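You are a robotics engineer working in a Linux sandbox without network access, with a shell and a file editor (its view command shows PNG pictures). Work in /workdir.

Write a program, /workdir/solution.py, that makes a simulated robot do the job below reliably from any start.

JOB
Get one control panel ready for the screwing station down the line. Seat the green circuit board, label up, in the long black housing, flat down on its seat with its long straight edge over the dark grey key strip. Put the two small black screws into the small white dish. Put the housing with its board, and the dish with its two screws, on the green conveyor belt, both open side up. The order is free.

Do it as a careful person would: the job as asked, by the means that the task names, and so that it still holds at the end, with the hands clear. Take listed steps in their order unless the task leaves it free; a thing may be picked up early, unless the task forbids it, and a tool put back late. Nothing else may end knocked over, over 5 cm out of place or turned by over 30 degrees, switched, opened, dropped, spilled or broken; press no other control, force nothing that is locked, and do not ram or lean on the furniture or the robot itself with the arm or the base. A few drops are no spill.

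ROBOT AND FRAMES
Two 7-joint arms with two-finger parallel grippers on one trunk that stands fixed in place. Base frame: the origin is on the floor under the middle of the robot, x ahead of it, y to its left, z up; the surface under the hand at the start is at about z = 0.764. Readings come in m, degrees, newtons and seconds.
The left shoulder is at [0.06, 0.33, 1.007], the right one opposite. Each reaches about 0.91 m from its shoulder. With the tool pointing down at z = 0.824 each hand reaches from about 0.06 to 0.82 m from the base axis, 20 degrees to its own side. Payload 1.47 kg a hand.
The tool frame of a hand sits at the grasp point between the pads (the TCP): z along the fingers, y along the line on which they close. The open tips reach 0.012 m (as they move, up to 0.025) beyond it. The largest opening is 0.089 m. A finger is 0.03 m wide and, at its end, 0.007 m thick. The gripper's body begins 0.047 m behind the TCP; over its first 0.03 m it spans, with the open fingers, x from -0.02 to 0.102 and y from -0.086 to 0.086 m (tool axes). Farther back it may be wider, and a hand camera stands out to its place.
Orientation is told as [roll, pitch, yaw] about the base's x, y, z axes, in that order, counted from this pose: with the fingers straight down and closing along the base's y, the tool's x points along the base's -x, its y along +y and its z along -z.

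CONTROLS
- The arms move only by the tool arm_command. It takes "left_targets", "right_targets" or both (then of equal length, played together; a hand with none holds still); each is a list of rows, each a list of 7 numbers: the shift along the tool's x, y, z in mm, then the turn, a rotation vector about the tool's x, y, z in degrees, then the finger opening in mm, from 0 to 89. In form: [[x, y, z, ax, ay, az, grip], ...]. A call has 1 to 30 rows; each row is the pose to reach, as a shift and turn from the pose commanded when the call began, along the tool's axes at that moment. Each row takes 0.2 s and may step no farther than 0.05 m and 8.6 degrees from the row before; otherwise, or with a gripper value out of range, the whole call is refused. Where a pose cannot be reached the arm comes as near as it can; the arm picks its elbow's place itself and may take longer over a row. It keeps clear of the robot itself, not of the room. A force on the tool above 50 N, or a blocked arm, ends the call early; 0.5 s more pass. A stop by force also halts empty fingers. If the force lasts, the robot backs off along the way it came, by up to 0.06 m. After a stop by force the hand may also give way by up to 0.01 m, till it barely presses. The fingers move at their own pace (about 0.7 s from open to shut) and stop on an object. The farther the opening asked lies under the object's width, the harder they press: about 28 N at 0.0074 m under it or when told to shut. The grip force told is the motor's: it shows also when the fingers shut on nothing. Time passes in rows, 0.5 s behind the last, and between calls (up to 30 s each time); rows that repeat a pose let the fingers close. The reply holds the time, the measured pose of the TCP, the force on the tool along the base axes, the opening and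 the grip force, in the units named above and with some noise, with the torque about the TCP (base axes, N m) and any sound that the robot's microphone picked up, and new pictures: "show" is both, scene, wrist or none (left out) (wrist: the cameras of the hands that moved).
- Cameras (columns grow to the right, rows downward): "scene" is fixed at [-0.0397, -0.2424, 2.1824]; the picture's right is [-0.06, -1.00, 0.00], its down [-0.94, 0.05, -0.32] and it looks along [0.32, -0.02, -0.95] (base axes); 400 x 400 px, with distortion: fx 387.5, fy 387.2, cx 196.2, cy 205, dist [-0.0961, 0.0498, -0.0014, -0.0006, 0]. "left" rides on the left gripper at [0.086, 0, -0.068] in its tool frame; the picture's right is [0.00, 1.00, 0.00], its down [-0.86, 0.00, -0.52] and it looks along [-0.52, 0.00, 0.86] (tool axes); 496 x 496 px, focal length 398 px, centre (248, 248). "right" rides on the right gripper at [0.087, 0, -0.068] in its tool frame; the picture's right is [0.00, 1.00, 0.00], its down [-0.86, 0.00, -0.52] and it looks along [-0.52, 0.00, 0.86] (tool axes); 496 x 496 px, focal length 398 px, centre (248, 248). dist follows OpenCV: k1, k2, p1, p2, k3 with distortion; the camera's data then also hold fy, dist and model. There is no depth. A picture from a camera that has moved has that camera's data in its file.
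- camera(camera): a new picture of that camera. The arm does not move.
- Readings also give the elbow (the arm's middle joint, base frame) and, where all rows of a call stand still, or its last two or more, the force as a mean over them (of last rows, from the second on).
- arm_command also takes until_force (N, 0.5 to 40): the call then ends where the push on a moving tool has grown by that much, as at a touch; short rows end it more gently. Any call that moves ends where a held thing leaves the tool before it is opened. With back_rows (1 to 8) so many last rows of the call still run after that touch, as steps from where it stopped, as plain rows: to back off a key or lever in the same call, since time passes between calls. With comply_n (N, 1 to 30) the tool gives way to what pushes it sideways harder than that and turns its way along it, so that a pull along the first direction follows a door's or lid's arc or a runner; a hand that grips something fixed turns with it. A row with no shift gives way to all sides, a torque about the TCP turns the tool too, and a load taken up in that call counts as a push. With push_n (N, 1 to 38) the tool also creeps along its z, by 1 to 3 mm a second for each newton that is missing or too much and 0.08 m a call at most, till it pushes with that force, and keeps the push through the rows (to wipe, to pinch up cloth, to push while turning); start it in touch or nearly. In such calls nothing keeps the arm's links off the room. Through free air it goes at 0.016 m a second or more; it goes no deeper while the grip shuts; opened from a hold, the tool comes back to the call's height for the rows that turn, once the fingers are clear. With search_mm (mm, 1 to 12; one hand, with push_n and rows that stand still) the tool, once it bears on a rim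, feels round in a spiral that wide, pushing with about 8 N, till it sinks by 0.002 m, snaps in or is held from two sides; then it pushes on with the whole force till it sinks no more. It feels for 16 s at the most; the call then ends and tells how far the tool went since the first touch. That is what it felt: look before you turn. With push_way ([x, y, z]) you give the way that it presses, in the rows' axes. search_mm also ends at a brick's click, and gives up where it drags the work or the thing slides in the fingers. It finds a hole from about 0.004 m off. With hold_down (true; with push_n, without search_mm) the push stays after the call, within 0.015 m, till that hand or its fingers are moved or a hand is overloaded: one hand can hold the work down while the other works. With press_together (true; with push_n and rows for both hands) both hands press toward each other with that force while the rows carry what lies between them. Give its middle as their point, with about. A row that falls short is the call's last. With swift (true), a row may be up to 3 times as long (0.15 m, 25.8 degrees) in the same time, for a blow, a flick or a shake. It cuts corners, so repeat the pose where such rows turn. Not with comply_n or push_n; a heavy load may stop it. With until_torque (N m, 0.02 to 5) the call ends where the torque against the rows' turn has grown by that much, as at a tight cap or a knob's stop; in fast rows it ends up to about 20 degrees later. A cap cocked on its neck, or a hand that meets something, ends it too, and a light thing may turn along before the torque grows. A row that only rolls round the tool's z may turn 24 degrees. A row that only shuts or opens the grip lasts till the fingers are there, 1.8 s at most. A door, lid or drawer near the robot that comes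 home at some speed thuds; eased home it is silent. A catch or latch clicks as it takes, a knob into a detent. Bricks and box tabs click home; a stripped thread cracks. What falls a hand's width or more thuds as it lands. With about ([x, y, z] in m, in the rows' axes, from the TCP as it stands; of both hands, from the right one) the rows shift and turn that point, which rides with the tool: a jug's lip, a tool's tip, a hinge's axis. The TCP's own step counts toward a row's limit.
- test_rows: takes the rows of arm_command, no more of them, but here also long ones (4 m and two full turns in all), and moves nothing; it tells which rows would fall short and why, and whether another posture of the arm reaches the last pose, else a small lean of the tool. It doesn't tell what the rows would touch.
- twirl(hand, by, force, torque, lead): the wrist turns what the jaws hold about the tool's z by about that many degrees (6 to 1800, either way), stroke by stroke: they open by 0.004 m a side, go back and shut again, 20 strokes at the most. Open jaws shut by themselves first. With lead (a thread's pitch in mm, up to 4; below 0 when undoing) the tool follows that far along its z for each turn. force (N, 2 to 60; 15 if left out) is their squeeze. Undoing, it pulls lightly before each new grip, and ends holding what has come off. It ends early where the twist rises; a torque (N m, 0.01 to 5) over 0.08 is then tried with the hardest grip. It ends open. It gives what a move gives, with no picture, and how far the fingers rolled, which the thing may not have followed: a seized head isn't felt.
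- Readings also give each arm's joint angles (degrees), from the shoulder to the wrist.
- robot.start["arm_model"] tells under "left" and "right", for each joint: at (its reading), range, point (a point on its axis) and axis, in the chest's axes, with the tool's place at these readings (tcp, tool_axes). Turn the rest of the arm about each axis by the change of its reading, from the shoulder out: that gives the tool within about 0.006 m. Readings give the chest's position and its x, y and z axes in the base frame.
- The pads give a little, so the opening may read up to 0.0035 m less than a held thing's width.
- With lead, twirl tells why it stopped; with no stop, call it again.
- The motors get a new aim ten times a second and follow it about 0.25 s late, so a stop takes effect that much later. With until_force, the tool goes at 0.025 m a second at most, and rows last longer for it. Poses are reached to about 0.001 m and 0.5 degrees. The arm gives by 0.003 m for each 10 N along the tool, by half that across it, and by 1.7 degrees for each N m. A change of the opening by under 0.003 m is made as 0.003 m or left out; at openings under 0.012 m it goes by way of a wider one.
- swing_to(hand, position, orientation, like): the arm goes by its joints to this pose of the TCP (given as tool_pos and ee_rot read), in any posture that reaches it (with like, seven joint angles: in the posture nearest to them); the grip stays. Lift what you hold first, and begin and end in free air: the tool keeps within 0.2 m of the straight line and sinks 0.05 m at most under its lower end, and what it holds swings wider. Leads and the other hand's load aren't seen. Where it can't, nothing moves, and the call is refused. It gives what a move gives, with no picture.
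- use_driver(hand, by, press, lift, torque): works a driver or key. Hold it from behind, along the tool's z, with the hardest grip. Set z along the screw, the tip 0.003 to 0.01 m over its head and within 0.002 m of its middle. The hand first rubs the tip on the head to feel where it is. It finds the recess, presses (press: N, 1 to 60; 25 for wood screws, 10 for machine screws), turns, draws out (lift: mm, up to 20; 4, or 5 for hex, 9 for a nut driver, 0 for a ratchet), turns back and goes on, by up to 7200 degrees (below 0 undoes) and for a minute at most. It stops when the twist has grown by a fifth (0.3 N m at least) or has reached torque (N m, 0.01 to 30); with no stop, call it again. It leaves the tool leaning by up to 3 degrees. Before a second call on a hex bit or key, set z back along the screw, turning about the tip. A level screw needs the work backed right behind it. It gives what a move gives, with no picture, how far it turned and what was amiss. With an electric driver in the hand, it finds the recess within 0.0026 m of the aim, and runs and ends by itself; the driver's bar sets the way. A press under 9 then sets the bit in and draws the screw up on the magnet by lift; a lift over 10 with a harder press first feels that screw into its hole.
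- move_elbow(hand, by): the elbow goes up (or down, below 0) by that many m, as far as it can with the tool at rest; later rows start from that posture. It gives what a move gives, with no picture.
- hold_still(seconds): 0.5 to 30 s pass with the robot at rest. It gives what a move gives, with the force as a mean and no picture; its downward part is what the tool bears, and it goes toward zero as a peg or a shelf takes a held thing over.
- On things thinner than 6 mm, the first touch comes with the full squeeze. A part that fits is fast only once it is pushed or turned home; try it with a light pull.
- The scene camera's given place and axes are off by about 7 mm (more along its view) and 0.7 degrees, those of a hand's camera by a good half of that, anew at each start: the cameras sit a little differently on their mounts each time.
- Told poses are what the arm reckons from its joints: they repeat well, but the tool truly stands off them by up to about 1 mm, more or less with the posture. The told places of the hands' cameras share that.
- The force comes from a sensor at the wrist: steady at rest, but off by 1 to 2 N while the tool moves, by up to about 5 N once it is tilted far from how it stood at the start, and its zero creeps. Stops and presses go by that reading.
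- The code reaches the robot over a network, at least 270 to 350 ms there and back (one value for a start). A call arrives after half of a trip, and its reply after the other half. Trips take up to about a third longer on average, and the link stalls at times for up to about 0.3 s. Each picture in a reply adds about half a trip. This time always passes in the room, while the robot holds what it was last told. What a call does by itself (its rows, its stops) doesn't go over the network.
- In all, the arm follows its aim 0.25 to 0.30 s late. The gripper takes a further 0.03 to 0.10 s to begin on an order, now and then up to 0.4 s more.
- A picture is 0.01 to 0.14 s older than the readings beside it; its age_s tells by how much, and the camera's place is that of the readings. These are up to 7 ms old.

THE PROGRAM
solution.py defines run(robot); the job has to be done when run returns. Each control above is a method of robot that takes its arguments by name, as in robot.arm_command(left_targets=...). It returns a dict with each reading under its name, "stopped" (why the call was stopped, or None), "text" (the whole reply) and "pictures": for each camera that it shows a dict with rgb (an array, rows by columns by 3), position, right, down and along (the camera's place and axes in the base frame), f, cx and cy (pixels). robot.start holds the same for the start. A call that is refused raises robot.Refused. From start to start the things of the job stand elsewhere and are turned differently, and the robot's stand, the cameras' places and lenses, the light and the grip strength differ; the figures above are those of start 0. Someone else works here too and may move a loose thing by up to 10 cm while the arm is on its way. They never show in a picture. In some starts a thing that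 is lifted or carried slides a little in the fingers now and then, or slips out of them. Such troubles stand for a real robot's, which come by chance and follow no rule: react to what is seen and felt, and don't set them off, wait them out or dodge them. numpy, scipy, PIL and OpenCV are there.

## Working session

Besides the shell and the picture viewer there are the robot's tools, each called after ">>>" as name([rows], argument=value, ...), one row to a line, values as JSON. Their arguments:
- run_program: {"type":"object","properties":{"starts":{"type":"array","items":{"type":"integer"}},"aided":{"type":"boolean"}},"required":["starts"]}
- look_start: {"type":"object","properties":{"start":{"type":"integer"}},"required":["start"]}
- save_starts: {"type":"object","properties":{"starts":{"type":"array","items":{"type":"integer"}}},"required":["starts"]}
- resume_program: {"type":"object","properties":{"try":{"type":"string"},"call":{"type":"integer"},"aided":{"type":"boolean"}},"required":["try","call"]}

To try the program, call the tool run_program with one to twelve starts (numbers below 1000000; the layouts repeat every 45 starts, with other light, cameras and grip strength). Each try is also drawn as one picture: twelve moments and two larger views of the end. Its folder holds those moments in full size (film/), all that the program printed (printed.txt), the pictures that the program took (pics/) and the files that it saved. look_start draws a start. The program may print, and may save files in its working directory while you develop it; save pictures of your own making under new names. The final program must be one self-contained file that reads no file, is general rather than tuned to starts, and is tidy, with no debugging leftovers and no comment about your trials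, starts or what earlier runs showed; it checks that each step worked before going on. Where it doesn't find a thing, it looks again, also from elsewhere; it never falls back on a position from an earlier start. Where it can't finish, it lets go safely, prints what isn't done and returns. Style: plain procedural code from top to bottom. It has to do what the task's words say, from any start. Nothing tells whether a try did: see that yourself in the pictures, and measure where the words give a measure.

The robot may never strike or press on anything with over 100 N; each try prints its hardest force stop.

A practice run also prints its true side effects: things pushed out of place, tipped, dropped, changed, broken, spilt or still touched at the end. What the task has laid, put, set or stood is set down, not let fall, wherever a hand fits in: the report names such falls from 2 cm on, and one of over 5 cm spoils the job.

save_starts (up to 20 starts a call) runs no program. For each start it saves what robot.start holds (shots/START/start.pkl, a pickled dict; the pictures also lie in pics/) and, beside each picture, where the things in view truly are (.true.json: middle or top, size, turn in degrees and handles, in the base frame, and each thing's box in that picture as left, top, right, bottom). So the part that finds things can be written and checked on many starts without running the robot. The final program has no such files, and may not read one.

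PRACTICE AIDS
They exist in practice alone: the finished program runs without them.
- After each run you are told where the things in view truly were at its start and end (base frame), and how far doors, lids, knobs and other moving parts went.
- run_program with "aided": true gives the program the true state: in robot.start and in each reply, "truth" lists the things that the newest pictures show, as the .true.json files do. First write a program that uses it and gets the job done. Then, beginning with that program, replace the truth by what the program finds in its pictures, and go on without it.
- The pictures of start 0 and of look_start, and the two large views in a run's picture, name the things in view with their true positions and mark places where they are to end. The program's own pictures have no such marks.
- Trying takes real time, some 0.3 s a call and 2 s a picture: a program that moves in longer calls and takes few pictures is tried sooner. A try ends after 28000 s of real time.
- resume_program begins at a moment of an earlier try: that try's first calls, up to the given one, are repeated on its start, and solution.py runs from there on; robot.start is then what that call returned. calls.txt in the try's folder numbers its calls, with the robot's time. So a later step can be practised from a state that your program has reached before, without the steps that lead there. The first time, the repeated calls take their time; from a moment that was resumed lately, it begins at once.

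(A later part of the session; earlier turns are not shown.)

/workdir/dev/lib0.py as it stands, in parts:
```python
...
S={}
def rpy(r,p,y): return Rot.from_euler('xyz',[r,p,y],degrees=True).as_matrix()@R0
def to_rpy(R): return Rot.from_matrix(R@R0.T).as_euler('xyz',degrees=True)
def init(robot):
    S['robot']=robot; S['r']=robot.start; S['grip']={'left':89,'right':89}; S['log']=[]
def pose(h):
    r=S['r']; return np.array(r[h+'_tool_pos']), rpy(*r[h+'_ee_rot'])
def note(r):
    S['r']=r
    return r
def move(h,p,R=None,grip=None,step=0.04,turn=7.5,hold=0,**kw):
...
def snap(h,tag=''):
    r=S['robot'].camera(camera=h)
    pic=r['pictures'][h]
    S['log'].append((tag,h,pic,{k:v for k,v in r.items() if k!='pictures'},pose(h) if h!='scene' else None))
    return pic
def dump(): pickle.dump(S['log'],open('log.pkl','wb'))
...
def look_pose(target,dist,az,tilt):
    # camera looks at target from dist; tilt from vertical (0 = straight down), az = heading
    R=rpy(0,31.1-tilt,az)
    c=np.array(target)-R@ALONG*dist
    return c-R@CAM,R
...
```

```bash
cd /workdir; cat $(ls -d runs/* | tail -1)/printed.txt | cut -c1-900
```

```text
[0.3308, 0.4203, 1.0599] [0.0, -0.1, 90.1] [-11.0, -38.4, -5.2, 134.9, -3.3, 83.4, -104.6] 2.6
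time: 6.3
left_tool_pos: [0.3309, 0.4204, 1.06]
left_ee_rot: [0.0, -0.1, 90.1]
left_wrist_force: [0.1, -0.1, 0.0]
left_wrist_torque: [0.02, 0.01, 0.0]
left_width: 0.0888
left_finger_force: 0.2
left_joint angles: [-11.0, -38.4, -5.2, 134.9, -3.3, 83.4, -104.6]
left_elbow: [-0.0791, 0.308, 1.269]
right_tool_pos: [0.4156, -0.3, 0.9294]
right_ee_rot: [0.1, 0.0, 180.0]
right_wrist_force: [0.0, 0.2, 0.1]
right_wrist_torque: [-0.02, -0.01, 0.0]
right_width: 0.0888
right_finger_force: 0.0
right_joint angles: [4.6, -19.3, 0.3, 142.9, 0.0, 56.5, 4.9]
right_elbow: [0.013, -0.3339, 1.3008]
chest position: [-0.0001, 0.0002, 1.007]
chest axes: [[1.0, 0.0, 0.0], [0.0, 1.0, 0.0], [0.0, 0.0, 1.0]]
[  0.   0. -60.] 0 err [-0.4  0.1 -0.6] [-0.1  0.2 -0.1] [4.5, -13.1, 0.4, 148.1, 0.0, 45.1, 4.9] None
[  0.   0. -20.] 0 err [0.1 0.1 0.8] [-0.1  0.1 -0.1] [4.5, -10.5, 0.4, 149.4, 0.0, 41.3, 5.0] None
[  0.   0. -10.] 0 err [-0.2  0.   0.5] [-0.1  0.1 -0.1] [4.5, -9.1, 0.4, 150.0, 0.0, 39.2, 5.0] None
[  0.   0. -10.] 0 err [0.1 0.2 0.1] [-0.1  0.2 -0.1] [4.5, -7.4, 0.4, 150.5, -0.1, 37.1, 5.0] None
[0. 0. 0.] 0 err [-0.1  0.2 -0.2] [-0.1  0.1 -0.1] [4.5, -7.5, 0.4, 150.6, -0.1, 37.0, 5.0] None
[0.  0.5 0. ] 0 err [-0.1 -0.3 -0.2] [-0.1  0.1 -0.1] [4.5, -7.5, 0.4, 150.6, -0.1, 37.0, 5.0] None
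[0.  0.5 0. ] 0 err [-0.1  0.   0.1] [-0.1  0.1 -0.1] [4.5, -7.4, 0.5, 150.6, -0.1, 37.0, 5.2] None
[0.  0.5 0. ] 0 err [-0.1 -0.6 -0. ] [-0.1  0.1 -0.1] [4.5, -7.4, 0.5, 150.6, 0.0, 37.0, 5.2] None
[ 0.  -0.5  0. ] 0 err [-0.1 -0.1 -0. ] [-0.1  0.1 -0.1] [4.5, -7.4, 0.5, 150.6, 0.0, 37.0, 5.2] None
[ 0.  -0.5  0. ] 0 err [-0.1  0.4 -0. ] [-0.1  0.1 -0.1] [4.5, -7.4, 0.5, 150.6, 0.0, 37.0, 5.2] None
[ 0.  -0.5  0. ] 0 err [-0.3  0.1 -0.2] [-0.1  0.1 -0.1] [4.4, -7.5, 0.4, 150.6, -0.1, 37.0, 5.0] None
[ 0.  -0.5  0. ] 0 err [-0.2  0.6 -0.2] [-0.1  0.1 -0.1] [4.5, -7.5, 0.4, 150.6, -0.1, 37.0, 5.0] None
[0.5 0.  0. ] 0 err [ 0.1  0.6 -0.1] [-0.1  0.1 -0.1] [4.4, -7.3, 0.4, 150.4, -0.1, 37.0, 5.0] None
[0.5 0.  0. ] 0 err [-0.5  0.7 -0.1] [-0.1  0.1 -0.1] [4.4, -7.3, 0.4, 150.4, -0.1, 37.0, 5.0] None
[0.5 0.  0. ] 0 err [ 0.2  0.5 -0.1] [-0.1  0.1 -0.1] [4.4, -7.1, 0.4, 150.2, -0.1, 37.0, 5.0] None
[-0.5  0.   0. ] 0 err [-0.4  0.4 -0.1] [-0.1  0.1 -0.1] [4.4, -7.3, 0.4, 150.4, -0.1, 37.0, 5.0] None
[-0.5  0.   0. ] 0 err [ 0.2  0.4 -0. ] [-0.1  0.1 -0.1] [4.4, -7.3, 0.4, 150.4, -0.1, 37.0, 5.0] None
[-0.5  0.   0. ] 0 err [-0.5  0.5 -0.3] [-0.1  0.1 -0.1] [4.4, -7.5, 0.4, 150.6, -0.1, 37.0, 5.0] None
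[ 0.  0. -3.] 0 err [-0.1  0.5  0.5] [-0.1  0.1 -0.1] [4.4, -7.1, 0.4, 150.7, -0.1, 36.5, 5.0] None
[ 0.  0. -3.] 0 err [0.  0.5 0.2] [-0.1  0.1 -0.1] [4.4, -6.5, 0.4, 150.8, -0.1, 35.8, 5.0] None
[ 0.  0. -3.] 0 err [ 0.1 -0.6 -0.2] [-0.1  0.2 -0.1] [4.4, -5.9, 0.3, 150.9, -0.1, 35.2, 4.9] None
[ 0.  0. 10.] 0 err [0.1 0.3 0.2] [-0.1  0.  -0.1] [4.4, -7.7, 0.4, 150.5, -0.1, 37.2, 5.0] None
[0. 1. 0.] 0 err [ 0.   0.4 -0. ] [-0.1  0.1 -0.1] [4.5, -7.6, 0.5, 150.5, 0.0, 37.2, 5.2] None
[ 0.  0. -5.] 0 err [-0.3  0.3  0.2] [-0.1  0.1 -0.1] [4.5, -6.9, 0.5, 150.8, -0.1, 36.2, 5.2] None
[ 0.  0. -5.] 0 err [-0.2  0.5  0.2] [-0.1  0.1 -0.1] [4.5, -6.0, 0.5, 150.9, -0.1, 35.2, 5.2] None
[ 0.  0. 10.] 0 err [ 0.1  0.5 -0.1] [-0.1  0.1 -0.1] [4.5, -7.6, 0.5, 150.5, 0.0, 37.2, 5.1] None
[1. 0. 0.] 0 err [ 0.5  0.3 -0. ] [-0.1  0.1 -0.1] [4.5, -7.3, 0.5, 150.2, 0.0, 37.2, 5.1] None
[ 0.  0. -5.] 0 err [-0.5  0.2 -0. ] [-0.1  0.1 -0.1] [4.5, -6.7, 0.5, 150.6, -0.1, 36.2, 5.1] None
[ 0.  0. -5.] 0 err [-0.2  0.3 -0.5] [-0.1  0.2 -0.1] [4.5, -5.8, 0.5, 150.7, -0.1, 35.2, 5.1] None
[0. 0. 0.] 0.3 err [-0.1  0.3 -0.2] [-0.1  0.1  0.1] [4.5, -5.8, 0.5, 150.8, -0.1, 35.2, 4.6] None
[0. 0. 0.] 0.3 err [-0.1  0.3 -0.2] [-0.1  0.1 -0.2] [4.5, -5.8, 0.5, 150.8, -0.1, 35.2, 4.7] None
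[0. 0. 0.] 0.3 err [-0.1  0.3 -0.2] [-0.1  0.1  0. ] [4.5, -5.8, 0.5, 150.8, -0.1, 35.2, 4.2] None
[0. 0. 0.] -0.3 err [-0.1  0.3 -0.2] [-0.1  0.1  0.3] [4.5, -5.8, 0.5, 150.8, -0.1, 35.2, 4.2] None
[0. 0. 0.] -0.3 err [-0.1  0.3 -0.2] [-0.1  0.1  0.1] [4.5, -5.8, 0.5, 150.8, -0.1, 35.2, 4.6] None
[0. 0. 0.] -0.3 err [-0.1  0.3 -0.3] [-0.1  0.1 -0.1] [4.5, -5.8, 0.5, 150.8, -0.1, 35.2, 5.2] None
[ 0.  0. 15.] 0 err [-0.1  0.3  0.7] [-0.1  0.  -0.1] [4.4, -8.3, 0.5, 150.1, 0.0, 38.3, 5.1] None
[  0.   0. -15.] 0 err [-0.3  0.  -0.5] [-0.1  0.2 -0.1] [4.4, -5.7, 0.5, 150.7, -0.1, 35.2, 5.1] None
[ 0.  0. 15.] 0 err [0.2 0.  0.2] [-0.1  0.  -0.1] [4.4, -8.2, 0.5, 150.1, 0.0, 38.2, 5.1] None
[  0.   0. -15.] 0 err [ 0.1  0.1 -0.1] [-0.1  0.1 -0.1] [4.4, -5.8, 0.5, 150.7, -0.1, 35.2, 5.1] None
[ 0.  0. 15.] 0 err [-0.4  0.  -0. ] [-0.1  0.1 -0.1] [4.4, -8.3, 0.6, 150.1, 0.0, 38.2, 5.0] None
[  0.   0. -15.] 0 err [ 0.  -0.1  0.4] [-0.1  0.1 -0.1] [4.4, -5.8, 0.6, 150.7, -0.1, 35.3, 5.1] None
[ 0.  0. 15.] 0 err [ 0.3 -0.2  0.4] [-0.1  0.1 -0.1] [4.3, -8.2, 0.5, 150.0, 0.0, 38.3, 5.0] None
[  0.   0. -15.] 0 err [ 0.  -0.2  0.3] [-0.1  0.2 -0.1] [4.3, -5.8, 0.6, 150.7, -0.1, 35.3, 5.0] None
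[  0.   0. 100.] 0 err [-0.7  0.  -0.1] [-0.1  0.  -0.1] [4.3, -18.5, 0.6, 143.6, 0.1, 54.8, 4.9] None
{'stopped': None, 'text': 'every row is in reach', 'every row is in reach': '', 'truth': [{'name': 'circuit board', 'centre': [0.426, 0.106, 0.765], 'size': [0.148, 0.059, 0.011], 'yaw': -37.0, 'tilt': 0, 'foot_top_z': [0.76, 0.771]}, {'name': 'board seat', 'top': [0.421, -0.248, 0.772], 'size': [0.15, 0.062], 'yaw': -90.0}, {'name': 'small black screw', 'centre': [0.394, -0.05, 0.762], 'size': [0.006, 0.006, 0.01], 'yaw': -177.0, 'tilt': 79, 'foot_top_z': [0.757, 0.766]}, {'name': 'screw dish', 'top': [0.537, -0.048, 0.762], 'size': [0.073, 0.048], 'yaw': 100.0}, {'name': 'small black screw', 'centre': [0.534, -0.23, 0.762], 'size': [0.006, 0.006, 0.01], 'yaw': 147.0, 'tilt': 79, 'foot_top_z': [0.757, 0.766]}, {'name': 'panel housing', 'centre': [0.419, -0.249, 0.775], 'size': [0.264, 0.07, 0.03], 'yaw': -90.0, 'tilt': 0, 'foot_top_z': [0.76, 0.79]}, {'name': 'conveyor belt', 'centre': 
{'stopped': None, 'text': 'right hand would fall short: row 1 (row 1: the arm is stretched; short by 0.008 m and 0.0 degrees; no clear posture reaches the last pose from here; it does with the tool turned by [14.0, -6.0, 0.0] degrees about the base axes)', 'right hand would fall short': 'row 1 (row 1: the arm is stretched; short by 0.008 m and 0.0 degrees; no clear posture reaches the last pose from here; it does with the tool turned by [14.0, -6.0, 0.0] degrees about the base axes)', 'truth': [{'name': 'circuit board', 'centre': [0.426, 0.106, 0.765], 'size': [0.148, 0.059, 0.011], 'yaw': -37.0, 'tilt': 0, 'foot_top_z': [0.76, 0.771]}, {'name': 'board seat', 'top': [0.421, -0.248, 0.772], 'size': [0.15, 0.062], 'yaw': -90.0}, {'name': 'small black screw', 'centre': [0.394, -0.05, 0.762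], 'size': [0.006, 0.006, 0.01], 'yaw': -177.0, 'tilt': 79, 'foot_top_z': [0.757, 0.766]}, {'name': 'sc
{'stopped': None, 'text': 'right hand would fall short: row 1 (row 1: the arm is stretched; short by 0.087 m and 3.0 degrees; no clear posture reaches the last pose from here)', 'right hand would fall short': 'row 1 (row 1: the arm is stretched; short by 0.087 m and 3.0 degrees; no clear posture reaches the last pose from here)', 'truth': [{'name': 'circuit board', 'centre': [0.426, 0.106, 0.765], 'size': [0.148, 0.059, 0.011], 'yaw': -37.0, 'tilt': 0, 'foot_top_z': [0.76, 0.771]}, {'name': 'board seat', 'top': [0.421, -0.248, 0.772], 'size': [0.15, 0.062], 'yaw': -90.0}, {'name': 'small black screw', 'centre': [0.394, -0.05, 0.762], 'size': [0.006, 0.006, 0.01], 'yaw': -177.0, 'tilt': 79, 'foot_top_z': [0.757, 0.766]}, {'name': 'screw dish', 'top': [0.537, -0.048, 0.762], 'size': [0.073, 0.048], 'yaw': 100.0}, {'name': 'small black screw', 'centre': [0.534, -0.23, 0.762], 'size': [0.006
{'stopped': None, 'text': 'every row is in reach', 'every row is in reach': '', 'truth': [{'name': 'circuit board', 'centre': [0.426, 0.106, 0.765], 'size': [0.148, 0.059, 0.011], 'yaw': -37.0, 'tilt': 0, 'foot_top_z': [0.76, 0.771]}, {'name': 'board seat', 'top': [0.421, -0.248, 0.772], 'size': [0.15, 0.062], 'yaw': -90.0}, {'name': 'small black screw', 'centre': [0.394, -0.05, 0.762], 'size': [0.006, 0.006, 0.01], 'yaw': -177.0, 'tilt': 79, 'foot_top_z': [0.757, 0.766]}, {'name': 'screw dish', 'top': [0.537, -0.048, 0.762], 'size': [0.073, 0.048], 'yaw': 100.0}, {'name': 'small black screw', 'centre': [0.534, -0.23, 0.762], 'size': [0.006, 0.006, 0.01], 'yaw': 147.0, 'tilt': 79, 'foot_top_z': [0.757, 0.766]}, {'name': 'panel housing', 'centre': [0.419, -0.249, 0.775], 'size': [0.264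, 0.07, 0.03], 'yaw': -90.0, 'tilt': 0, 'foot_top_z': [0.76, 0.79]}, {'name': 'conveyor belt', 'centre': 
64.48064947128296
```

```bash
cd /workdir; cat > dev/tab2.py <<'E'
import json,pickle,numpy as np
def things(s):
    T={}
    for c in ('scene','left','right'):
        for t in json.load(open(f'shots/{s}/pics/000_{c}.true.json'))['things']:
            if 'centre' in t: T[(t['name'],tuple(t['centre']))]=t
    return list(T.values())
def dbox(p,t):
    a=np.radians(t['yaw']); d=np.array(p[:2])-t['centre'][:2]
    q=np.abs([d@[np.cos(a),np.sin(a)],d@[-np.sin(a),np.cos(a)]])-np.array(t['size'][:2])/2
    return np.linalg.norm(np.maximum(q,0))+min(q.max(),0)
def perim(t):
    a=np.radians(t['yaw']); R=np.array([[np.cos(a),-np.sin(a)],[np.sin(a),np.cos(a)]]); h=np.array(t['size'][:2])/2
    u=np.linspace(-1,1,30)
    P=np.concatenate([np.c_[u,u*0+1],np.c_[u,u*0-1],np.c_[u*0+1,u],np.c_[u*0-1,u]])*h
    return P@R.T+t['centre'][:2]
if __name__=='__main__':
  for s in range(45):
    T=things(s); g=lambda n:[t for t in T if t['name']==n]
    H=g('panel housing')[0];D=g('screw dish')[0];B=g('circuit board')[0]
    br=dict(centre=np.array(H['centre'])+[.242,.209,0],yaw=92,size=[.22,.051]); dr=dict(centre=np.array(H['centre'])+[.15,-.229,0],yaw=0,size=[.26,.036])
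    o=f'{s:2d} '
    for t in g('small black screw'):
        p=t['centre']; o+=f"s({p[0]-H['centre'][0]:.3f},{p[1]-H['centre'][1]:.3f}) t{t['tilt']} r{np.hypot(p[0]-.06,p[1]+.33):.2f} "+' '.join(f'{n}{dbox(p,x)*1000:.0f}' for n,x in (('H',H),('D',D),('B',B),('br',br),('dr',dr)) if dbox(p,x)<0.04)+' | '
    o+=' D:'+' '.join(f'{n}{min(dbox(p,x) for p in perim(D))*1000:.0f}' for n,x in (('H',H),('B',B),('br',br),('dr',dr)) if min(dbox(p,x) for p in perim(D))<0.04)
    o+=' B:'+' '.join(f'{n}{min(dbox(p,x) for p in perim(B))*1000:.0f}' for n,x in (('H',H),('br',br)) if min(dbox(p,x) for p in perim(B))<0.04)
    a=np.radians(B['yaw']); c=np.array(B['centre'][:2])+0.05*np.array([np.cos(a),np.sin(a)])
    o+=f"  conn r{np.hypot(c[0]-.06,c[1]+.33):.2f} l{np.hypot(c[0]-.06,c[1]-.33):.2f} tilt{B['tilt']}"
    print(o)
E
python3 dev/tab2.py
```

```text
 0 s(-0.025,0.199) t79 r0.44  | s(0.115,0.019) t79 r0.48  |  D: B:  conn r0.57 l0.48 tilt0
 1 s(0.118,-0.011) t79 r0.48 D36 |  D:H16 B:br25  conn r0.59 l0.64 tilt0
 2 s(0.057,-0.097) t79 r0.37 H22 |  D:dr18 B:  conn r0.78 l0.59 tilt0
 3  D:H21 B:  conn r0.60 l0.52 tilt0
 4 s(0.058,-0.025) t80 r0.37 H23 | s(0.116,-0.058) t79 r0.43  |  D: B:H24  conn r0.54 l0.55 tilt0
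 5 s(0.016,0.160) t79 r0.49 H28 |  D: B:br23  conn r0.63 l0.60 tilt0
 6 s(0.120,-0.120) t79 r0.54  | s(0.077,-0.011) t79 r0.49  |  D:br16 B:  conn r0.56 l0.53 tilt0
 7 s(0.065,0.123) t79 r0.47 H30 B29 |  D: B:H36  conn r0.47 l0.49 tilt0
 8  D: B:  conn r0.59 l0.55 tilt0
 9  D: B:  conn r0.75 l0.62 tilt0
10 s(0.092,-0.005) t79 r0.46  | s(0.196,0.147) t80 r0.60 br23 |  D:H19 dr22 B:  conn r0.51 l0.52 tilt0
11  D: B:br20  conn r0.73 l0.61 tilt0
12 s(0.056,-0.039) t79 r0.42 H21 | s(0.118,0.152) t79 r0.53  |  D:dr21 B:  conn r0.67 l0.43 tilt0
13  D:H15 B:  conn r0.53 l0.50 tilt0
14 s(0.112,-0.019) t80 r0.43  | s(-0.024,0.337) t79 r0.51  |  D: B:br29  conn r0.48 l0.51 tilt0
15 s(0.120,0.104) t79 r0.51  |  D: B:br21  conn r0.52 l0.57 tilt0
16  D: B:  conn r0.66 l0.56 tilt0
17 s(-0.036,0.160) t79 r0.42 H28 |  D: B:  conn r0.62 l0.59 tilt0
18  D:dr32 B:  conn r0.56 l0.48 tilt0
19  D: B:br27  conn r0.56 l0.57 tilt0
20 s(0.068,0.092) t79 r0.49 H33 |  D: B:  conn r0.49 l0.56 tilt0
21 s(0.159,-0.052) t79 r0.52 D29 |  D: B:  conn r0.64 l0.50 tilt0
22 s(0.085,-0.053) t79 r0.44  | s(0.028,0.192) t146 r0.47  |  D: B:  conn r0.53 l0.64 tilt0
23 s(-0.015,-0.138) t80 r0.35 H6 | s(0.066,-0.118) t79 r0.43 H31 |  D: B:br17  conn r0.75 l0.63 tilt0
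24  D:dr22 B:  conn r0.67 l0.57 tilt0
25 s(0.167,-0.007) t79 r0.53  |  D: B:H32  conn r0.56 l0.51 tilt0
26 s(0.206,0.033) t79 r0.58  | s(0.120,0.177) t179 r0.54  |  D: B:  conn r0.59 l0.51 tilt0
27 s(0.146,0.046) t79 r0.57  | s(0.164,0.122) t80 r0.61  |  D:H39 B:br14  conn r0.64 l0.54 tilt0
28 s(0.127,0.132) t79 r0.47  | s(0.192,0.225) t79 r0.56 br24 |  D: B:  conn r0.46 l0.54 tilt0
29 s(0.048,0.144) t79 r0.47 H18 D37 | s(0.145,-0.116) t79 r0.51  |  D:br33 B:  conn r0.65 l0.46 tilt0
30 s(0.092,0.106) t79 r0.53  |  D:dr33 B:  conn r0.59 l0.49 tilt0
31 s(0.141,0.103) t79 r0.53  | s(0.164,0.128) t79 r0.56  |  D: B:  conn r0.46 l0.48 tilt0
32 s(0.177,0.087) t79 r0.60  |  D: B:  conn r0.55 l0.64 tilt0
33  D: B:  conn r0.62 l0.47 tilt0
34 s(0.154,0.190) t79 r0.58  |  D: B:  conn r0.53 l0.44 tilt0
35 s(0.019,0.242) t79 r0.51  |  D: B:  conn r0.71 l0.61 tilt0
36 s(0.085,0.029) t79 r0.40  | s(0.120,0.040) t79 r0.43  |  D: B:  conn r0.54 l0.45 tilt0
37 s(0.076,-0.073) t79 r0.39  | s(0.103,0.111) t79 r0.45  |  D: B:  conn r0.72 l0.52 tilt0
38 s(0.258,-0.027) t180 r0.62 D38 | s(0.061,0.074) t79 r0.45 H26 |  D:br24 B:H17  conn r0.46 l0.55 tilt0
39 s(0.200,0.256) t79 r0.58 br15 | s(0.128,0.205) t79 r0.50  |  D: B:  conn r0.61 l0.45 tilt0
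40  D:dr21 B:  conn r0.60 l0.45 tilt0
41 s(0.207,-0.161) t79 r0.52  | s(0.204,-0.126) t79 r0.51 D38 |  D: B:H21  conn r0.47 l0.43 tilt0
42 s(0.146,-0.011) t79 r0.56  |  D: B:  conn r0.56 l0.50 tilt0
43 s(0.048,0.252) t79 r0.57  | s(0.029,0.172) t79 r0.51 H40 |  D:br21 B:  conn r0.61 l0.51 tilt0
44 s(0.106,0.108) t79 r0.60  | s(-0.023,0.172) t79 r0.50 H40 |  D:H16 B:  conn r0.81 l0.64 tilt0
```

```bash
cd /workdir; cat > dev/e4.py <<'E'
SH={'right':np.array([0.06,-0.33]),'left':np.array([0.06,0.33])}
def swing(h,p,R):
    az=np.degrees(np.arctan2(*(np.array(p[:2])-SH[h])[::-1])); o=to_rpy(R)
    j7=(180+az-o[2]+180)%360-180
    like=[az,0,0,120,0,60,j7] if h=='right' else [-az,0,0,120,0,60,-j7]
    try:
        return note(S['robot'].swing_to(hand=h,position=[float(v) for v in p],orientation=[float(v) for v in o],like=[float(v) for v in like]))
    except S['robot'].Refused as e:
        print('refused',p,o,e)
def run(robot):
    init(robot)
    seen={}
    def shot(tag):
        snap('right',tag)
        r=S['log'][-1][3]
        for t in r['truth']:
            if 'centre' in t: seen.setdefault(t['name'],{})[tuple(t['centre'])]=t
        print(tag,S['r']['right_joint angles'])
    swing('left',[0.33,0.42,1.06],rpy(0,0,90))
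    for x,y in ((0.42,-0.70),(0.55,-0.33),(0.55,-0.11),(0.55,0.11)):
        swing('right',*look_pose([x,y,0.76],0.38,180,0)); shot('survey')
    g=lambda n:list(seen.get(n,{}).values())
    H=np.array(g('panel housing')[0]['centre']); B=np.array(g('circuit board')[0]['centre']); D=g('screw dish')[0]
    screws=g('small black screw')
    swing('right',*look_pose(B,0.26,200,10)); shot('board')
    for az,tilt,d in ((180,0,0.25),(100,15,0.25),(250,35,0.25)):
        swing('right',*look_pose(H,d,az,tilt)); shot('housing')
    swing('right',*look_pose(D['centre'],0.25,180,0)); shot('dish')
    y=D['yaw']%180+90
    move('right',[*D['centre'][:2],0.84],rpy(0,0,y),hold=1); shot('dish_hover')
    for s in screws[:2]:
        p,R=pose('right'); move('right',[*p[:2],0.88],grip=18)
        move('right',[*s['centre'][:2],0.86],rpy(0,0,180))
        move('right',[*s['centre'][:2],0.82],rpy(0,0,180),hold=1); shot('screw')
    dump()
E
cat dev/lib0.py dev/e4.py > solution.py
```

```text
(no output)
```

>>> run_program(starts=[1,2,3,9,13,16,22,23,26,38,39,44], aided=true)

```text
start 1: the program ran to its end; ended at 45 s after 29 calls; force stops 0; side effects: none; picture: runs/007_start1/film.png
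truly, at the start (base frame, m): circuit board middle [0.552, 0.001, 0.765], turned -64.0 degrees; board seat top [0.421, -0.248, 0.772], turned -90.0 degrees; screw dish top [0.513, -0.345, 0.762], turned 111.0 degrees; small black screw middle [0.537, -0.26, 0.762], turned 108.0 degrees; panel housing middle [0.419, -0.249, 0.775], turned -90.0 degrees; conveyor belt middle [0.285, -0.786, 0.728], turned -90.0 degrees; screw dish middle [0.513, -0.345, 0.769], turned 111.0 degrees; screwdriver bit middle [0.466, -0.478, 0.771], turned to -0.0 degrees (shut 0.0, open 360.0); torque ring middle [0.499, -0.478, 0.771], turned to -0.0 degrees (shut -90.0, open 90.0); screwdriver trigger middle [0.558, -0.48, 0.795], turned to -0.0 degrees (shut 0.0, open 9.0); silicone key strip middle [0.44, -0.249, 0.767], turned -90.0 degrees; electric screwdriver middle [0.593, -0.478, 0.771], turned -90.0 degrees; broad dust brush middle [0.661, -0.04, 0.768], turned 92.0 degrees; direction switch middle [0.665, -0.484, 0.791], slid to 0.005 (shut -0.005, open 0.005)
truly, at the end (base frame, m): circuit board middle [0.552, 0.001, 0.765], turned -64.0 degrees; board seat top [0.421, -0.248, 0.772], turned -90.0 degrees; small black screw middle [0.628, -0.322, 0.762], turned 139.0 degrees; screw dish top [0.513, -0.345, 0.762], turned 111.0 degrees; small black screw middle [0.537, -0.26, 0.762], turned 108.0 degrees; panel housing middle [0.419, -0.249, 0.775], turned -90.0 degrees; conveyor belt middle [0.285, -0.786, 0.728], turned -90.0 degrees; screw dish middle [0.513, -0.345, 0.769], turned 111.0 degrees; silicone key strip middle [0.44, -0.249, 0.767], turned -90.0 degrees; screwdriver trigger middle [0.558, -0.48, 0.795], turned to -0.0 degrees (shut 0.0, open 9.0);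 torque ring middle [0.499, -0.478, 0.771], turned to -0.0 degrees (shut -90.0, open 90.0); electric screwdriver middle [0.593, -0.478, 0.771], turned -90.0 degrees; screwdriver bit middle [0.466, -0.478, 0.771], turned to -0.0 degrees (shut 0.0, open 360.0); screwdriver cord middle [0.774, -0.194, 0.757]; broad dust brush middle [0.661, -0.04, 0.768], turned 92.0 degrees; screwdriver speed dial middle [0.843, -0.349, 0.82], turned to 45.0 degrees (shut -45.0, open 45.0)
truly, parts that move: screwdriver bit turns from 0 (shut) to 360 (open) degrees: -0 at the start, -0 to -0 on the way, -0 at the end; torque ring turns from -90 (shut) to 90 (open) degrees: -0 at the start, -0 to -0 on the way, -0 at the end; screwdriver trigger turns from 0 (shut) to 9 (open) degrees: -0 at the start, -0 to -0 on the way, -0 at the end; direction switch slides from -5 (shut) to 5 (open) mm: 5 at the start, 5 to 5 on the way, 5 at the end; tester power switch turns from -12 (shut) to 12 (open) degrees: -12 at the start, -12 to -12 on the way, -12 at the end; test button slides from 0 (shut) to 4 (open) mm: -0 at the start, -0 to -0 on the way, -0 at the end; tester lid turns from 0 (shut) to 100 (open) degrees: -0 at the start, -0 to -0 on the way, -0 at the end; screwdriver speed dial turns from -45 (shut) to 45 (open) degrees: 45 at the start, 45 to 45 on the way, 45 at the end
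survey [-31.0, -11.4, -25.9, 124.1, 26.7, 51.7, -71.2]
survey [-15.1, -27.0, 14.3, 142.5, 12.1, 33.0, -8.8]
survey [21.1, -13.6, 8.8, 129.9, -21.1, 38.2, 44.1]
survey [67.7, 15.8, -19.1, 95.2, -23.5, 51.6, 61.9]
board [9.9, 12.8, 26.5, 116.6, -20.3, 32.8, 30.1]
housing [31.3, -47.2, -19.2, 171.6, -46.0, 30.2, 49.8]
housing [22.2, -14.6, -1.0, 139.3, -18.7, 60.0, 111.6]
housing [30.7, -8.3, -9.7, 133.9, -5.3, 56.8, -46.0]
dish [-30.2, -24.2, 34.6, 158.1, 45.9, 14.6, -36.1]
dish_hover [-46.3, 11.1, 45.0, 130.2, -11.9, 42.7, -13.9]
screw [-30.2, 33.9, 35.8, 102.9, -24.5, 51.0, 16.5]
screw [-31.9, 19.7, 41.5, 124.0, -19.3, 43.0, 22.2]

start 2: the program ran to its end; ended at 49 s after 29 calls; force stops 0; side effects: none; picture: runs/007_start2/film.png
truly, at the start (base frame, m): circuit board middle [0.585, 0.177, 0.765], turned 22.0 degrees; board seat top [0.371, -0.248, 0.772], turned -90.0 degrees; screw dish top [0.572, -0.394, 0.762], turned -149.0 degrees; small black screw middle [0.426, -0.346, 0.762], turned 25.0 degrees; panel housing middle [0.369, -0.249, 0.775], turned -90.0 degrees; conveyor belt middle [0.235, -0.786, 0.728], turned -90.0 degrees; screw dish middle [0.572, -0.394, 0.769], turned -149.0 degrees; screwdriver bit middle [0.416, -0.478, 0.771], turned to -0.0 degrees (shut 0.0, open 360.0); torque ring middle [0.449, -0.478, 0.771], turned to -0.0 degrees (shut -90.0, open 90.0); screwdriver trigger middle [0.508, -0.48, 0.795], turned to -0.0 degrees (shut 0.0, open 9.0); silicone key strip middle [0.39, -0.249, 0.767], turned -90.0 degrees; electric screwdriver middle [0.543, -0.478, 0.771], turned -90.0 degrees; direction switch middle [0.615, -0.484, 0.791], slid to 0.005 (shut -0.005, open 0.005); broad dust brush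 middle [0.611, -0.04, 0.768], turned 92.0 degrees; silicone key strip middle [0.487, 0.267, 0.768], turned -2.0 degrees
truly, at the end (base frame, m): circuit board middle [0.585, 0.177, 0.765], turned 22.0 degrees; board seat top [0.371, -0.248, 0.772], turned -90.0 degrees; small black screw middle [0.544, -0.099, 0.762], turned -119.0 degrees; screw dish top [0.572, -0.394, 0.762], turned -149.0 degrees; panel housing middle [0.369, -0.249, 0.775], turned -90.0 degrees; conveyor belt middle [0.235, -0.786, 0.728], turned -90.0 degrees; screw dish middle [0.572, -0.394, 0.769], turned -149.0 degrees; broad dust brush middle [0.611, -0.04, 0.768], turned 92.0 degrees; screwdriver cord middle [0.724, -0.194, 0.757]; silicone key strip middle [0.39, -0.249, 0.767], turned -90.0 degrees; tester power switch middle [0.751, 0.107, 0.808], turned to -12.0 degrees (shut -12.0, open 12.0); test button middle [0.752, 0.145, 0.807], slid to -0.0 (shut 0.0, open 0.004); lot card middle [0.366, 0.3, 0.761], turned -90.0 degrees; silicone key strip middle [0.493, 0.333, 0.768], turned -3.0 degrees; screwdriver power supply middle [0.797, -0.335, 0.782], turned -90.0 degrees; silicone key strip middle [0.489, 0.311, 0.768], turned -3.0 degrees
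truly, parts that move: screwdriver bit turns from 0 (shut) to 360 (open) degrees: -0 at the start, -0 to -0 on the way, -0 at the end; torque ring turns from -90 (shut) to 90 (open) degrees: -0 at the start, -0 to -0 on the way, -0 at the end; screwdriver trigger turns from 0 (shut) to 9 (open) degrees: -0 at the start, -0 to -0 on the way, -0 at the end; direction switch slides from -5 (shut) to 5 (open) mm: 5 at the start, 5 to 5 on the way, 5 at the end; screwdriver speed dial turns from -45 (shut) to 45 (open) degrees: 45 at the start, 45 to 45 on the way, 45 at the end; tester power switch turns from -12 (shut) to 12 (open) degrees: -12 at the start, -12 to -12 on the way, -12 at the end; test button slides from 0 (shut) to 4 (open) mm: -0 at the start, -0 to -0 on the way, -0 at the end; tester lid turns from 0 (shut) to 100 (open) degrees: -0 at the start, -0 to -0 on the way, -0 at the end
survey [-30.6, -11.4, -26.3, 124.0, 26.8, 51.8, -71.5]
survey [-14.6, -26.9, 13.8, 142.6, 12.0, 32.9, -9.0]
survey [21.2, -13.7, 8.8, 130.1, -21.5, 38.0, 44.1]
survey [67.9, 15.8, -19.2, 95.1, -23.6, 51.7, 62.2]
board [54.0, 39.3, -10.6, 75.1, -3.8, 47.5, 29.2]
housing [38.6, -67.5, -20.1, 178.4, -45.8, 46.7, 52.0]
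housing [28.7, -24.1, -3.8, 147.2, -19.4, 62.6, 115.4]
housing [40.4, -17.8, -16.4, 142.3, -8.8, 58.0, -40.2]
dish [-41.9, -9.7, 37.3, 146.7, 38.6, 12.4, -39.3]
dish_hover [-47.2, 24.2, 43.1, 115.3, -21.9, 48.9, 67.2]
screw [-57.0, -7.0, 55.5, 148.9, 9.7, 35.8, -9.6]
screw [-19.8, 34.7, 50.8, 110.1, -34.4, 51.7, 48.5]

start 3: the program ran to its end; ended at 49 s after 29 calls; force stops 0; side effects: none; picture: runs/007_start3/film.png
truly, at the start (base frame, m): circuit board middle [0.467, 0.034, 0.765], turned 31.0 degrees; board seat top [0.421, -0.248, 0.772], turned -90.0 degrees; screw dish top [0.526, -0.361, 0.762], turned -44.0 degrees; panel housing middle [0.419, -0.249, 0.775], turned -90.0 degrees; conveyor belt middle [0.285, -0.786, 0.728], turned -90.0 degrees; screw dish middle [0.526, -0.361, 0.769], turned -44.0 degrees; broad dust brush middle [0.661, -0.04, 0.768], turned 92.0 degrees; silicone key strip middle [0.44, -0.249, 0.767], turned -90.0 degrees; screwdriver bit middle [0.466, -0.478, 0.771], turned to -0.0 degrees (shut 0.0, open 360.0); torque ring middle [0.499, -0.478, 0.771], turned to -0.0 degrees (shut -90.0, open 90.0); screwdriver trigger middle [0.558, -0.48, 0.795], turned to -0.0 degrees (shut 0.0, open 9.0); electric screwdriver middle [0.593, -0.478, 0.771], turned -90.0 degrees; tester power switch middle [0.801, 0.107, 0.808], turned to -12.0 degrees (shut -12.0, open 12.0); lot card middle [0.416, 0.3, 0.761], turned -90.0 degrees; screwdriver cord middle [0.774, -0.194, 0.757]; direction switch middle [0.665, -0.484, 0.791], slid to 0.005 (shut -0.005, open 0.005)
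truly, at the end (base frame, m): circuit board middle [0.467, 0.034, 0.765], turned 31.0 degrees; screw dish top [0.595, -0.38, 0.762], turned -42.0 degrees; small black screw middle [0.515, -0.286, 0.762], turned -125.0 degrees; panel housing middle [0.419, -0.249, 0.775], turned -90.0 degrees; conveyor belt middle [0.285, -0.786, 0.728], turned -90.0 degrees; screw dish middle [0.595, -0.38, 0.769], turned -42.0 degrees; silicone key strip middle [0.44, -0.249, 0.767], turned -90.0 degrees; torque ring middle [0.499, -0.478, 0.771], turned to -0.0 degrees (shut -90.0, open 90.0); screwdriver trigger middle [0.558, -0.48, 0.795], turned to -0.0 degrees (shut 0.0, open 9.0); screwdriver bit middle [0.466, -0.478, 0.771], turned to -0.0 degrees (shut 0.0, open 360.0); electric screwdriver middle [0.593, -0.478, 0.771], turned -90.0 degrees; screwdriver cord middle [0.774, -0.194, 0.757]; broad dust brush middle [0.661, -0.04, 0.768], turned 92.0 degrees; lot card middle [0.416, 0.3, 0.761], turned -90.0 degrees; screwdriver speed dial middle [0.843, -0.349, 0.82], turned to 45.0 degrees (shut -45.0, open 45.0); screwdriver power supply middle [0.847, -0.335, 0.782], turned -90.0 degrees
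truly, parts that move: screwdriver bit turns from 0 (shut) to 360 (open) degrees: -0 at the start, -0 to -0 on the way, -0 at the end; torque ring turns from -90 (shut) to 90 (open) degrees: -0 at the start, -0 to -0 on the way, -0 at the end; screwdriver trigger turns from 0 (shut) to 9 (open) degrees: -0 at the start, -0 to -0 on the way, -0 at the end; tester power switch turns from -12 (shut) to 12 (open) degrees: -12 at the start, -12 to -12 on the way, -12 at the end; direction switch slides from -5 (shut) to 5 (open) mm: 5 at the start, 5 to 5 on the way, 5 at the end; screwdriver speed dial turns from -45 (shut) to 45 (open) degrees: 45 at the start, 45 to 45 on the way, 45 at the end; supply power switch turns from -12 (shut) to 12 (open) degrees: 12 at the start, 12 to 12 on the way, 12 at the end; test button slides from 0 (shut) to 4 (open) mm: -0 at the start, -0 to -0 on the way, -0 at the end
survey [-31.7, -11.2, -25.3, 124.1, 27.0, 51.6, -71.5]
survey [-15.2, -26.8, 14.4, 142.3, 12.4, 33.2, -9.2]
survey [21.2, -13.5, 8.8, 129.7, -21.3, 38.4, 44.0]
survey [68.0, 15.6, -19.4, 95.4, -23.7, 51.4, 62.2]
board [19.8, 4.2, 24.5, 126.2, -19.4, 31.8, 38.9]
housing [31.4, -47.1, -19.4, 171.6, -46.4, 29.9, 50.2]
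housing [22.5, -14.5, -1.4, 139.2, -18.6, 59.9, 111.3]
housing [32.0, -8.2, -11.2, 133.7, -5.2, 57.0, -46.1]
dish [-30.3, -20.0, 31.1, 155.5, 42.4, 13.9, -37.0]
dish_hover [-36.2, 11.7, 33.0, 127.7, -9.4, 42.7, -42.5]
screw [-21.2, 39.6, 22.2, 88.7, -17.0, 55.3, 6.2]
screw [-21.7, 12.2, 27.4, 130.1, -8.9, 39.5, 12.0]

start 9: the program ran to its end; ended at 48 s after 29 calls; force stops 0; side effects: none; picture: runs/007_start9/film.png
truly, at the start (base frame, m): circuit board middle [0.601, 0.164, 0.765], turned -25.0 degrees; board seat top [0.471, -0.248, 0.772], turned -90.0 degrees; screw dish top [0.636, -0.329, 0.762], turned -11.0 degrees; panel housing middle [0.469, -0.249, 0.775], turned -90.0 degrees; conveyor belt middle [0.335, -0.786, 0.728], turned -90.0 degrees; screw dish middle [0.636, -0.329, 0.769], turned -11.0 degrees; screwdriver bit middle [0.516, -0.478, 0.771], turned to -0.0 degrees (shut 0.0, open 360.0); torque ring middle [0.549, -0.478, 0.771], turned to -0.0 degrees (shut -90.0, open 90.0); screwdriver trigger middle [0.608, -0.48, 0.795], turned to -0.0 degrees (shut 0.0, open 9.0); electric screwdriver middle [0.643, -0.478, 0.771], turned -90.0 degrees; silicone key strip middle [0.49, -0.249, 0.767], turned -90.0 degrees; direction switch middle [0.715, -0.484, 0.791], slid to 0.005 (shut -0.005, open 0.005); broad dust brush middle [0.711, -0.04, 0.768], turned 92.0 degrees
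truly, at the end (base frame, m): circuit board middle [0.601, 0.164, 0.765], turned -25.0 degrees; board seat top [0.471, -0.248, 0.772], turned -90.0 degrees; small black screw middle [0.514, -0.099, 0.762], turned 172.0 degrees; screw dish top [0.636, -0.329, 0.762], turned -11.0 degrees; panel housing middle [0.469, -0.249, 0.775], turned -90.0 degrees; conveyor belt middle [0.335, -0.786, 0.728], turned -90.0 degrees; screw dish middle [0.636, -0.329, 0.769], turned -11.0 degrees; silicone key strip middle [0.49, -0.249, 0.767], turned -90.0 degrees; broad dust brush middle [0.711, -0.04, 0.768], turned 92.0 degrees; screwdriver cord middle [0.824, -0.194, 0.757]; lot card middle [0.466, 0.3, 0.761], turned -90.0 degrees; silicone key strip middle [0.587, 0.267, 0.768], turned -2.0 degrees; screwdriver bit middle [0.516, -0.478, 0.771], turned to -0.0 degrees (shut 0.0, open 360.0); torque ring middle [0.549, -0.478, 0.771], turned to -0.0 degrees (shut -90.0, open 90.0); screwdriver trigger middle [0.608, -0.48, 0.795], turned to -0.0 degrees (shut 0.0, open 9.0); tester power switch middle [0.851, 0.107, 0.808], turned to -12.0 degrees (shut -12.0, open 12.0)
truly, parts that move: screwdriver bit turns from 0 (shut) to 360 (open) degrees: -0 at the start, -0 to -0 on the way, -0 at the end; torque ring turns from -90 (shut) to 90 (open) degrees: -0 at the start, -0 to -0 on the way, -0 at the end; screwdriver trigger turns from 0 (shut) to 9 (open) degrees: -0 at the start, -0 to -0 on the way, -0 at the end; direction switch slides from -5 (shut) to 5 (open) mm: 5 at the start, 5 to 5 on the way, 5 at the end; tester power switch turns from -12 (shut) to 12 (open) degrees: -12 at the start, -12 to -12 on the way, -12 at the end; test button slides from 0 (shut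) to 4 (open) mm: -0 at the start, -0 to -0 on the way, -0 at the end; tester lid turns from 0 (shut) to 100 (open) degrees: -0 at the start, -0 to -0 on the way, -0 at the end; screwdriver speed dial turns from -45 (shut) to 45 (open) degrees: 45 at the start, 45 to 45 on the way, 45 at the end
survey [-33.7, -11.0, -23.5, 124.0, 27.9, 51.9, -72.0]
survey [-15.1, -26.7, 14.3, 142.2, 11.8, 33.4, -8.5]
survey [21.5, -13.6, 8.5, 130.0, -21.7, 38.1, 44.6]
survey [67.8, 15.5, -19.1, 95.5, -23.8, 51.5, 62.0]
board [52.4, 39.4, -10.9, 75.1, -2.8, 46.7, 26.8]
housing [27.2, -31.5, -17.6, 163.4, -43.0, 21.0, 46.6]
housing [8.2, -5.6, 10.2, 130.5, -17.6, 58.7, 108.0]
housing [11.5, 0.8, 6.9, 123.9, -3.9, 58.0, -49.2]
dish [2.9, 2.1, -2.8, 137.2, 0.5, 9.7, -0.5]
dish_hover [-6.5, 28.2, 7.6, 100.8, -4.6, 51.0, -75.7]
screw [19.7, 36.1, -0.7, 91.2, 0.3, 52.9, 18.8]
screw [25.2, 19.0, 1.8, 118.5, -0.4, 42.4, 27.1]

start 13: the program ran to its end; ended at 47 s after 29 calls; force stops 0; side effects: none; picture: runs/007_start13/film.png
truly, at the start (base frame, m): circuit board middle [0.473, 0.066, 0.765], turned -115.0 degrees; board seat top [0.371, -0.248, 0.772], turned -90.0 degrees; screw dish top [0.471, -0.214, 0.762], turned 41.0 degrees; panel housing middle [0.369, -0.249, 0.775], turned -90.0 degrees; conveyor belt middle [0.235, -0.786, 0.728], turned -90.0 degrees; screw dish middle [0.471, -0.214, 0.769], turned 41.0 degrees; screwdriver trigger middle [0.508, -0.48, 0.795], turned to -0.0 degrees (shut 0.0, open 9.0); screwdriver bit middle [0.416, -0.478, 0.771], turned to -0.0 degrees (shut 0.0, open 360.0); torque ring middle [0.449, -0.478, 0.771], turned to -0.0 degrees (shut -90.0, open 90.0); electric screwdriver middle [0.543, -0.478, 0.771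], turned -90.0 degrees; silicone key strip middle [0.39, -0.249, 0.767], turned -90.0 degrees; direction switch middle [0.615, -0.484, 0.791], slid to 0.005 (shut -0.005, open 0.005); broad dust brush middle [0.611, -0.04, 0.768], turned 92.0 degrees
truly, at the end (base frame, m): circuit board middle [0.473, 0.066, 0.765], turned -115.0 degrees; board seat top [0.371, -0.248, 0.772], turned -90.0 degrees; screw dish top [0.471, -0.214, 0.762], turned 41.0 degrees; small black screw middle [0.569, -0.269, 0.765], turned -170.0 degrees; panel housing middle [0.369, -0.249, 0.775], turned -90.0 degrees; conveyor belt middle [0.235, -0.786, 0.728], turned -90.0 degrees; screw dish middle [0.471, -0.214, 0.769], turned 41.0 degrees; screwdriver cord middle [0.724, -0.194, 0.757]; silicone key strip middle [0.39, -0.249, 0.767], turned -90.0 degrees; counter reset button middle [0.773, -0.287, 0.813], slid to -0.0 (shut 0.0, open 0.004); electric screwdriver middle [0.543, -0.478, 0.771], turned -90.0 degrees; screwdriver trigger middle [0.508, -0.48, 0.795], turned to -0.0 degrees (shut 0.0, open 9.0); screwdriver speed dial middle [0.793, -0.349, 0.82], turned to 45.0 degrees (shut -45.0, open 45.0); screwdriver power supply middle [0.797, -0.335, 0.782], turned -90.0 degrees; broad dust brush middle [0.611, -0.04, 0.768], turned 92.0 degrees; torque ring middle [0.449, -0.478, 0.771], turned to -0.0 degrees (shut -90.0, open 90.0)
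truly, parts that move: screwdriver trigger turns from 0 (shut) to 9 (open) degrees: -0 at the start, -0 to -0 on the way, -0 at the end; screwdriver bit turns from 0 (shut) to 360 (open) degrees: -0 at the start, -0 to -0 on the way, -0 at the end; torque ring turns from -90 (shut) to 90 (open) degrees: -0 at the start, -0 to -0 on the way, -0 at the end; direction switch slides from -5 (shut) to 5 (open) mm: 5 at the start, 5 to 5 on the way, 5 at the end; counter reset button slides from 0 (shut) to 4 (open) mm: -0 at the start, -0 to -0 on the way, -0 at the end; tester power switch turns from -12 (shut) to 12 (open) degrees: -12 at the start, -12 to -12 on the way, -12 at the end; test button slides from 0 (shut) to 4 (open) mm: -0 at the start, -0 to -0 on the way, -0 at the end; tester lid turns from 0 (shut) to 100 (open) degrees: -0 at the start, -0 to -0 on the way, -0 at the end
survey [-32.5, -11.0, -24.6, 123.9, 27.3, 52.0, -71.9]
survey [-14.8, -27.0, 14.0, 142.5, 12.1, 33.1, -9.0]
survey [21.4, -13.6, 8.6, 129.9, -21.8, 38.2, 44.6]
survey [67.7, 15.9, -19.0, 95.0, -23.8, 51.8, 62.0]
board [32.7, 9.0, 14.1, 119.6, -20.4, 34.3, 41.2]
housing [38.6, -67.2, -20.3, 178.3, -45.9, 46.5, 52.0]
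housing [29.4, -24.1, -4.4, 147.2, -19.8, 62.6, 115.6]
housing [41.8, -17.9, -17.7, 142.2, -9.5, 58.1, -39.7]
dish [26.7, -26.9, -10.8, 161.7, -42.8, 19.1, 53.2]
dish_hover [31.0, 3.6, -15.2, 135.8, 1.4, 40.8, 64.1]
screw [15.8, 10.6, -24.1, 131.8, 6.9, 38.8, -13.5]
screw [25.8, 20.4, -19.7, 118.0, 10.0, 43.0, -0.1]

start 16: the program ran to its end; ended at 46 s after 29 calls; force stops 0; side effects: none; picture: runs/007_start16/film.png
truly, at the start (base frame, m): circuit board middle [0.517, 0.092, 0.765], turned 3.0 degrees; board seat top [0.471, -0.248, 0.772], turned -90.0 degrees; screw dish top [0.697, -0.317, 0.762], turned -104.0 degrees; panel housing middle [0.469, -0.249, 0.775], turned -90.0 degrees; conveyor belt middle [0.335, -0.786, 0.728], turned -90.0 degrees; screw dish middle [0.697, -0.317, 0.769], turned -104.0 degrees; screwdriver bit middle [0.516, -0.478, 0.771], turned to -0.0 degrees (shut 0.0, open 360.0); torque ring middle [0.549, -0.478, 0.771], turned to -0.0 degrees (shut -90.0, open 90.0); screwdriver trigger middle [0.608, -0.48, 0.795], turned to -0.0 degrees (shut 0.0, open 9.0); electric screwdriver middle [0.643, -0.478, 0.771], turned -90.0 degrees; silicone key strip middle [0.49, -0.249, 0.767], turned -90.0 degrees; direction switch middle [0.715, -0.485, 0.791], slid to 0.005 (shut -0.005, open 0.005)
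truly, at the end (base frame, m): circuit board middle [0.517, 0.092, 0.765], turned 3.0 degrees; board seat top [0.471, -0.248, 0.772], turned -90.0 degrees; small black screw middle [0.609, -0.099, 0.762], turned -67.0 degrees; screw dish top [0.697, -0.317, 0.762], turned -104.0 degrees; small black screw middle [0.521, -0.163, 0.762], turned -163.0 degrees; panel housing middle [0.469, -0.249, 0.775], turned -90.0 degrees; conveyor belt middle [0.335, -0.786, 0.728], turned -90.0 degrees; screw dish middle [0.697, -0.317, 0.769], turned -104.0 degrees; broad dust brush middle [0.711, -0.04, 0.768], turned 92.0 degrees; silicone key strip middle [0.49, -0.249, 0.767], turned -90.0 degrees; screwdriver cord middle [0.824, -0.194, 0.757]; tester power switch middle [0.851, 0.107, 0.808], turned to -12.0 degrees (shut -12.0, open 12.0); counter reset button middle [0.873, -0.287, 0.813], slid to -0.0 (shut 0.0, open 0.004); test button middle [0.852, 0.145, 0.807], slid to -0.0 (shut 0.0, open 0.004); lot card middle [0.466, 0.3, 0.761], turned -90.0 degrees; silicone key strip middle [0.587, 0.267, 0.768], turned -2.0 degrees
truly, parts that move: screwdriver bit turns from 0 (shut) to 360 (open) degrees: -0 at the start, -0 to -0 on the way, -0 at the end; torque ring turns from -90 (shut) to 90 (open) degrees: -0 at the start, -0 to -0 on the way, -0 at the end; screwdriver trigger turns from 0 (shut) to 9 (open) degrees: -0 at the start, -0 to -0 on the way, -0 at the end; direction switch slides from -5 (shut) to 5 (open) mm: 5 at the start, 5 to 5 on the way, 5 at the end; tester power switch turns from -12 (shut) to 12 (open) degrees: -12 at the start, -12 to -12 on the way, -12 at the end; test button slides from 0 (shut) to 4 (open) mm: -0 at the start, -0 to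 -0 on the way, -0 at the end; counter reset button slides from 0 (shut) to 4 (open) mm: -0 at the start, -0 to -0 on the way, -0 at the end; screwdriver speed dial turns from -45 (shut) to 45 (open) degrees: 45 at the start, 45 to 45 on the way, 45 at the end
survey [-33.6, -11.1, -23.5, 124.2, 27.8, 51.5, -71.8]
survey [-14.5, -26.8, 13.6, 142.5, 11.9, 32.9, -9.0]
survey [21.5, -13.4, 8.6, 129.6, -21.8, 38.6, 44.5]
survey [68.2, 15.8, -19.5, 95.2, -23.7, 51.6, 62.1]
board [32.6, 17.7, 13.6, 108.2, -21.7, 37.1, 40.2]
housing [26.9, -31.8, -17.7, 163.8, -43.3, 20.7, 46.5]
housing [7.3, -5.8, 11.0, 130.8, -17.4, 58.4, 108.0]
housing [10.7, 0.5, 7.6, 124.4, -3.5, 57.5, -49.8]
dish [38.5, 15.4, -36.5, 123.0, 24.8, 14.7, -16.8]
dish_hover [24.6, 44.9, -33.3, 80.4, 26.1, 62.4, 0.9]
screw [51.7, 19.0, -32.8, 122.5, 15.1, 42.4, 9.2]
screw [47.0, 37.1, -29.4, 95.2, 21.5, 53.4, 9.8]

start 22: the program ran to its end; ended at 46 s after 29 calls; force stops 0; side effects: none; picture: runs/007_start22/film.png
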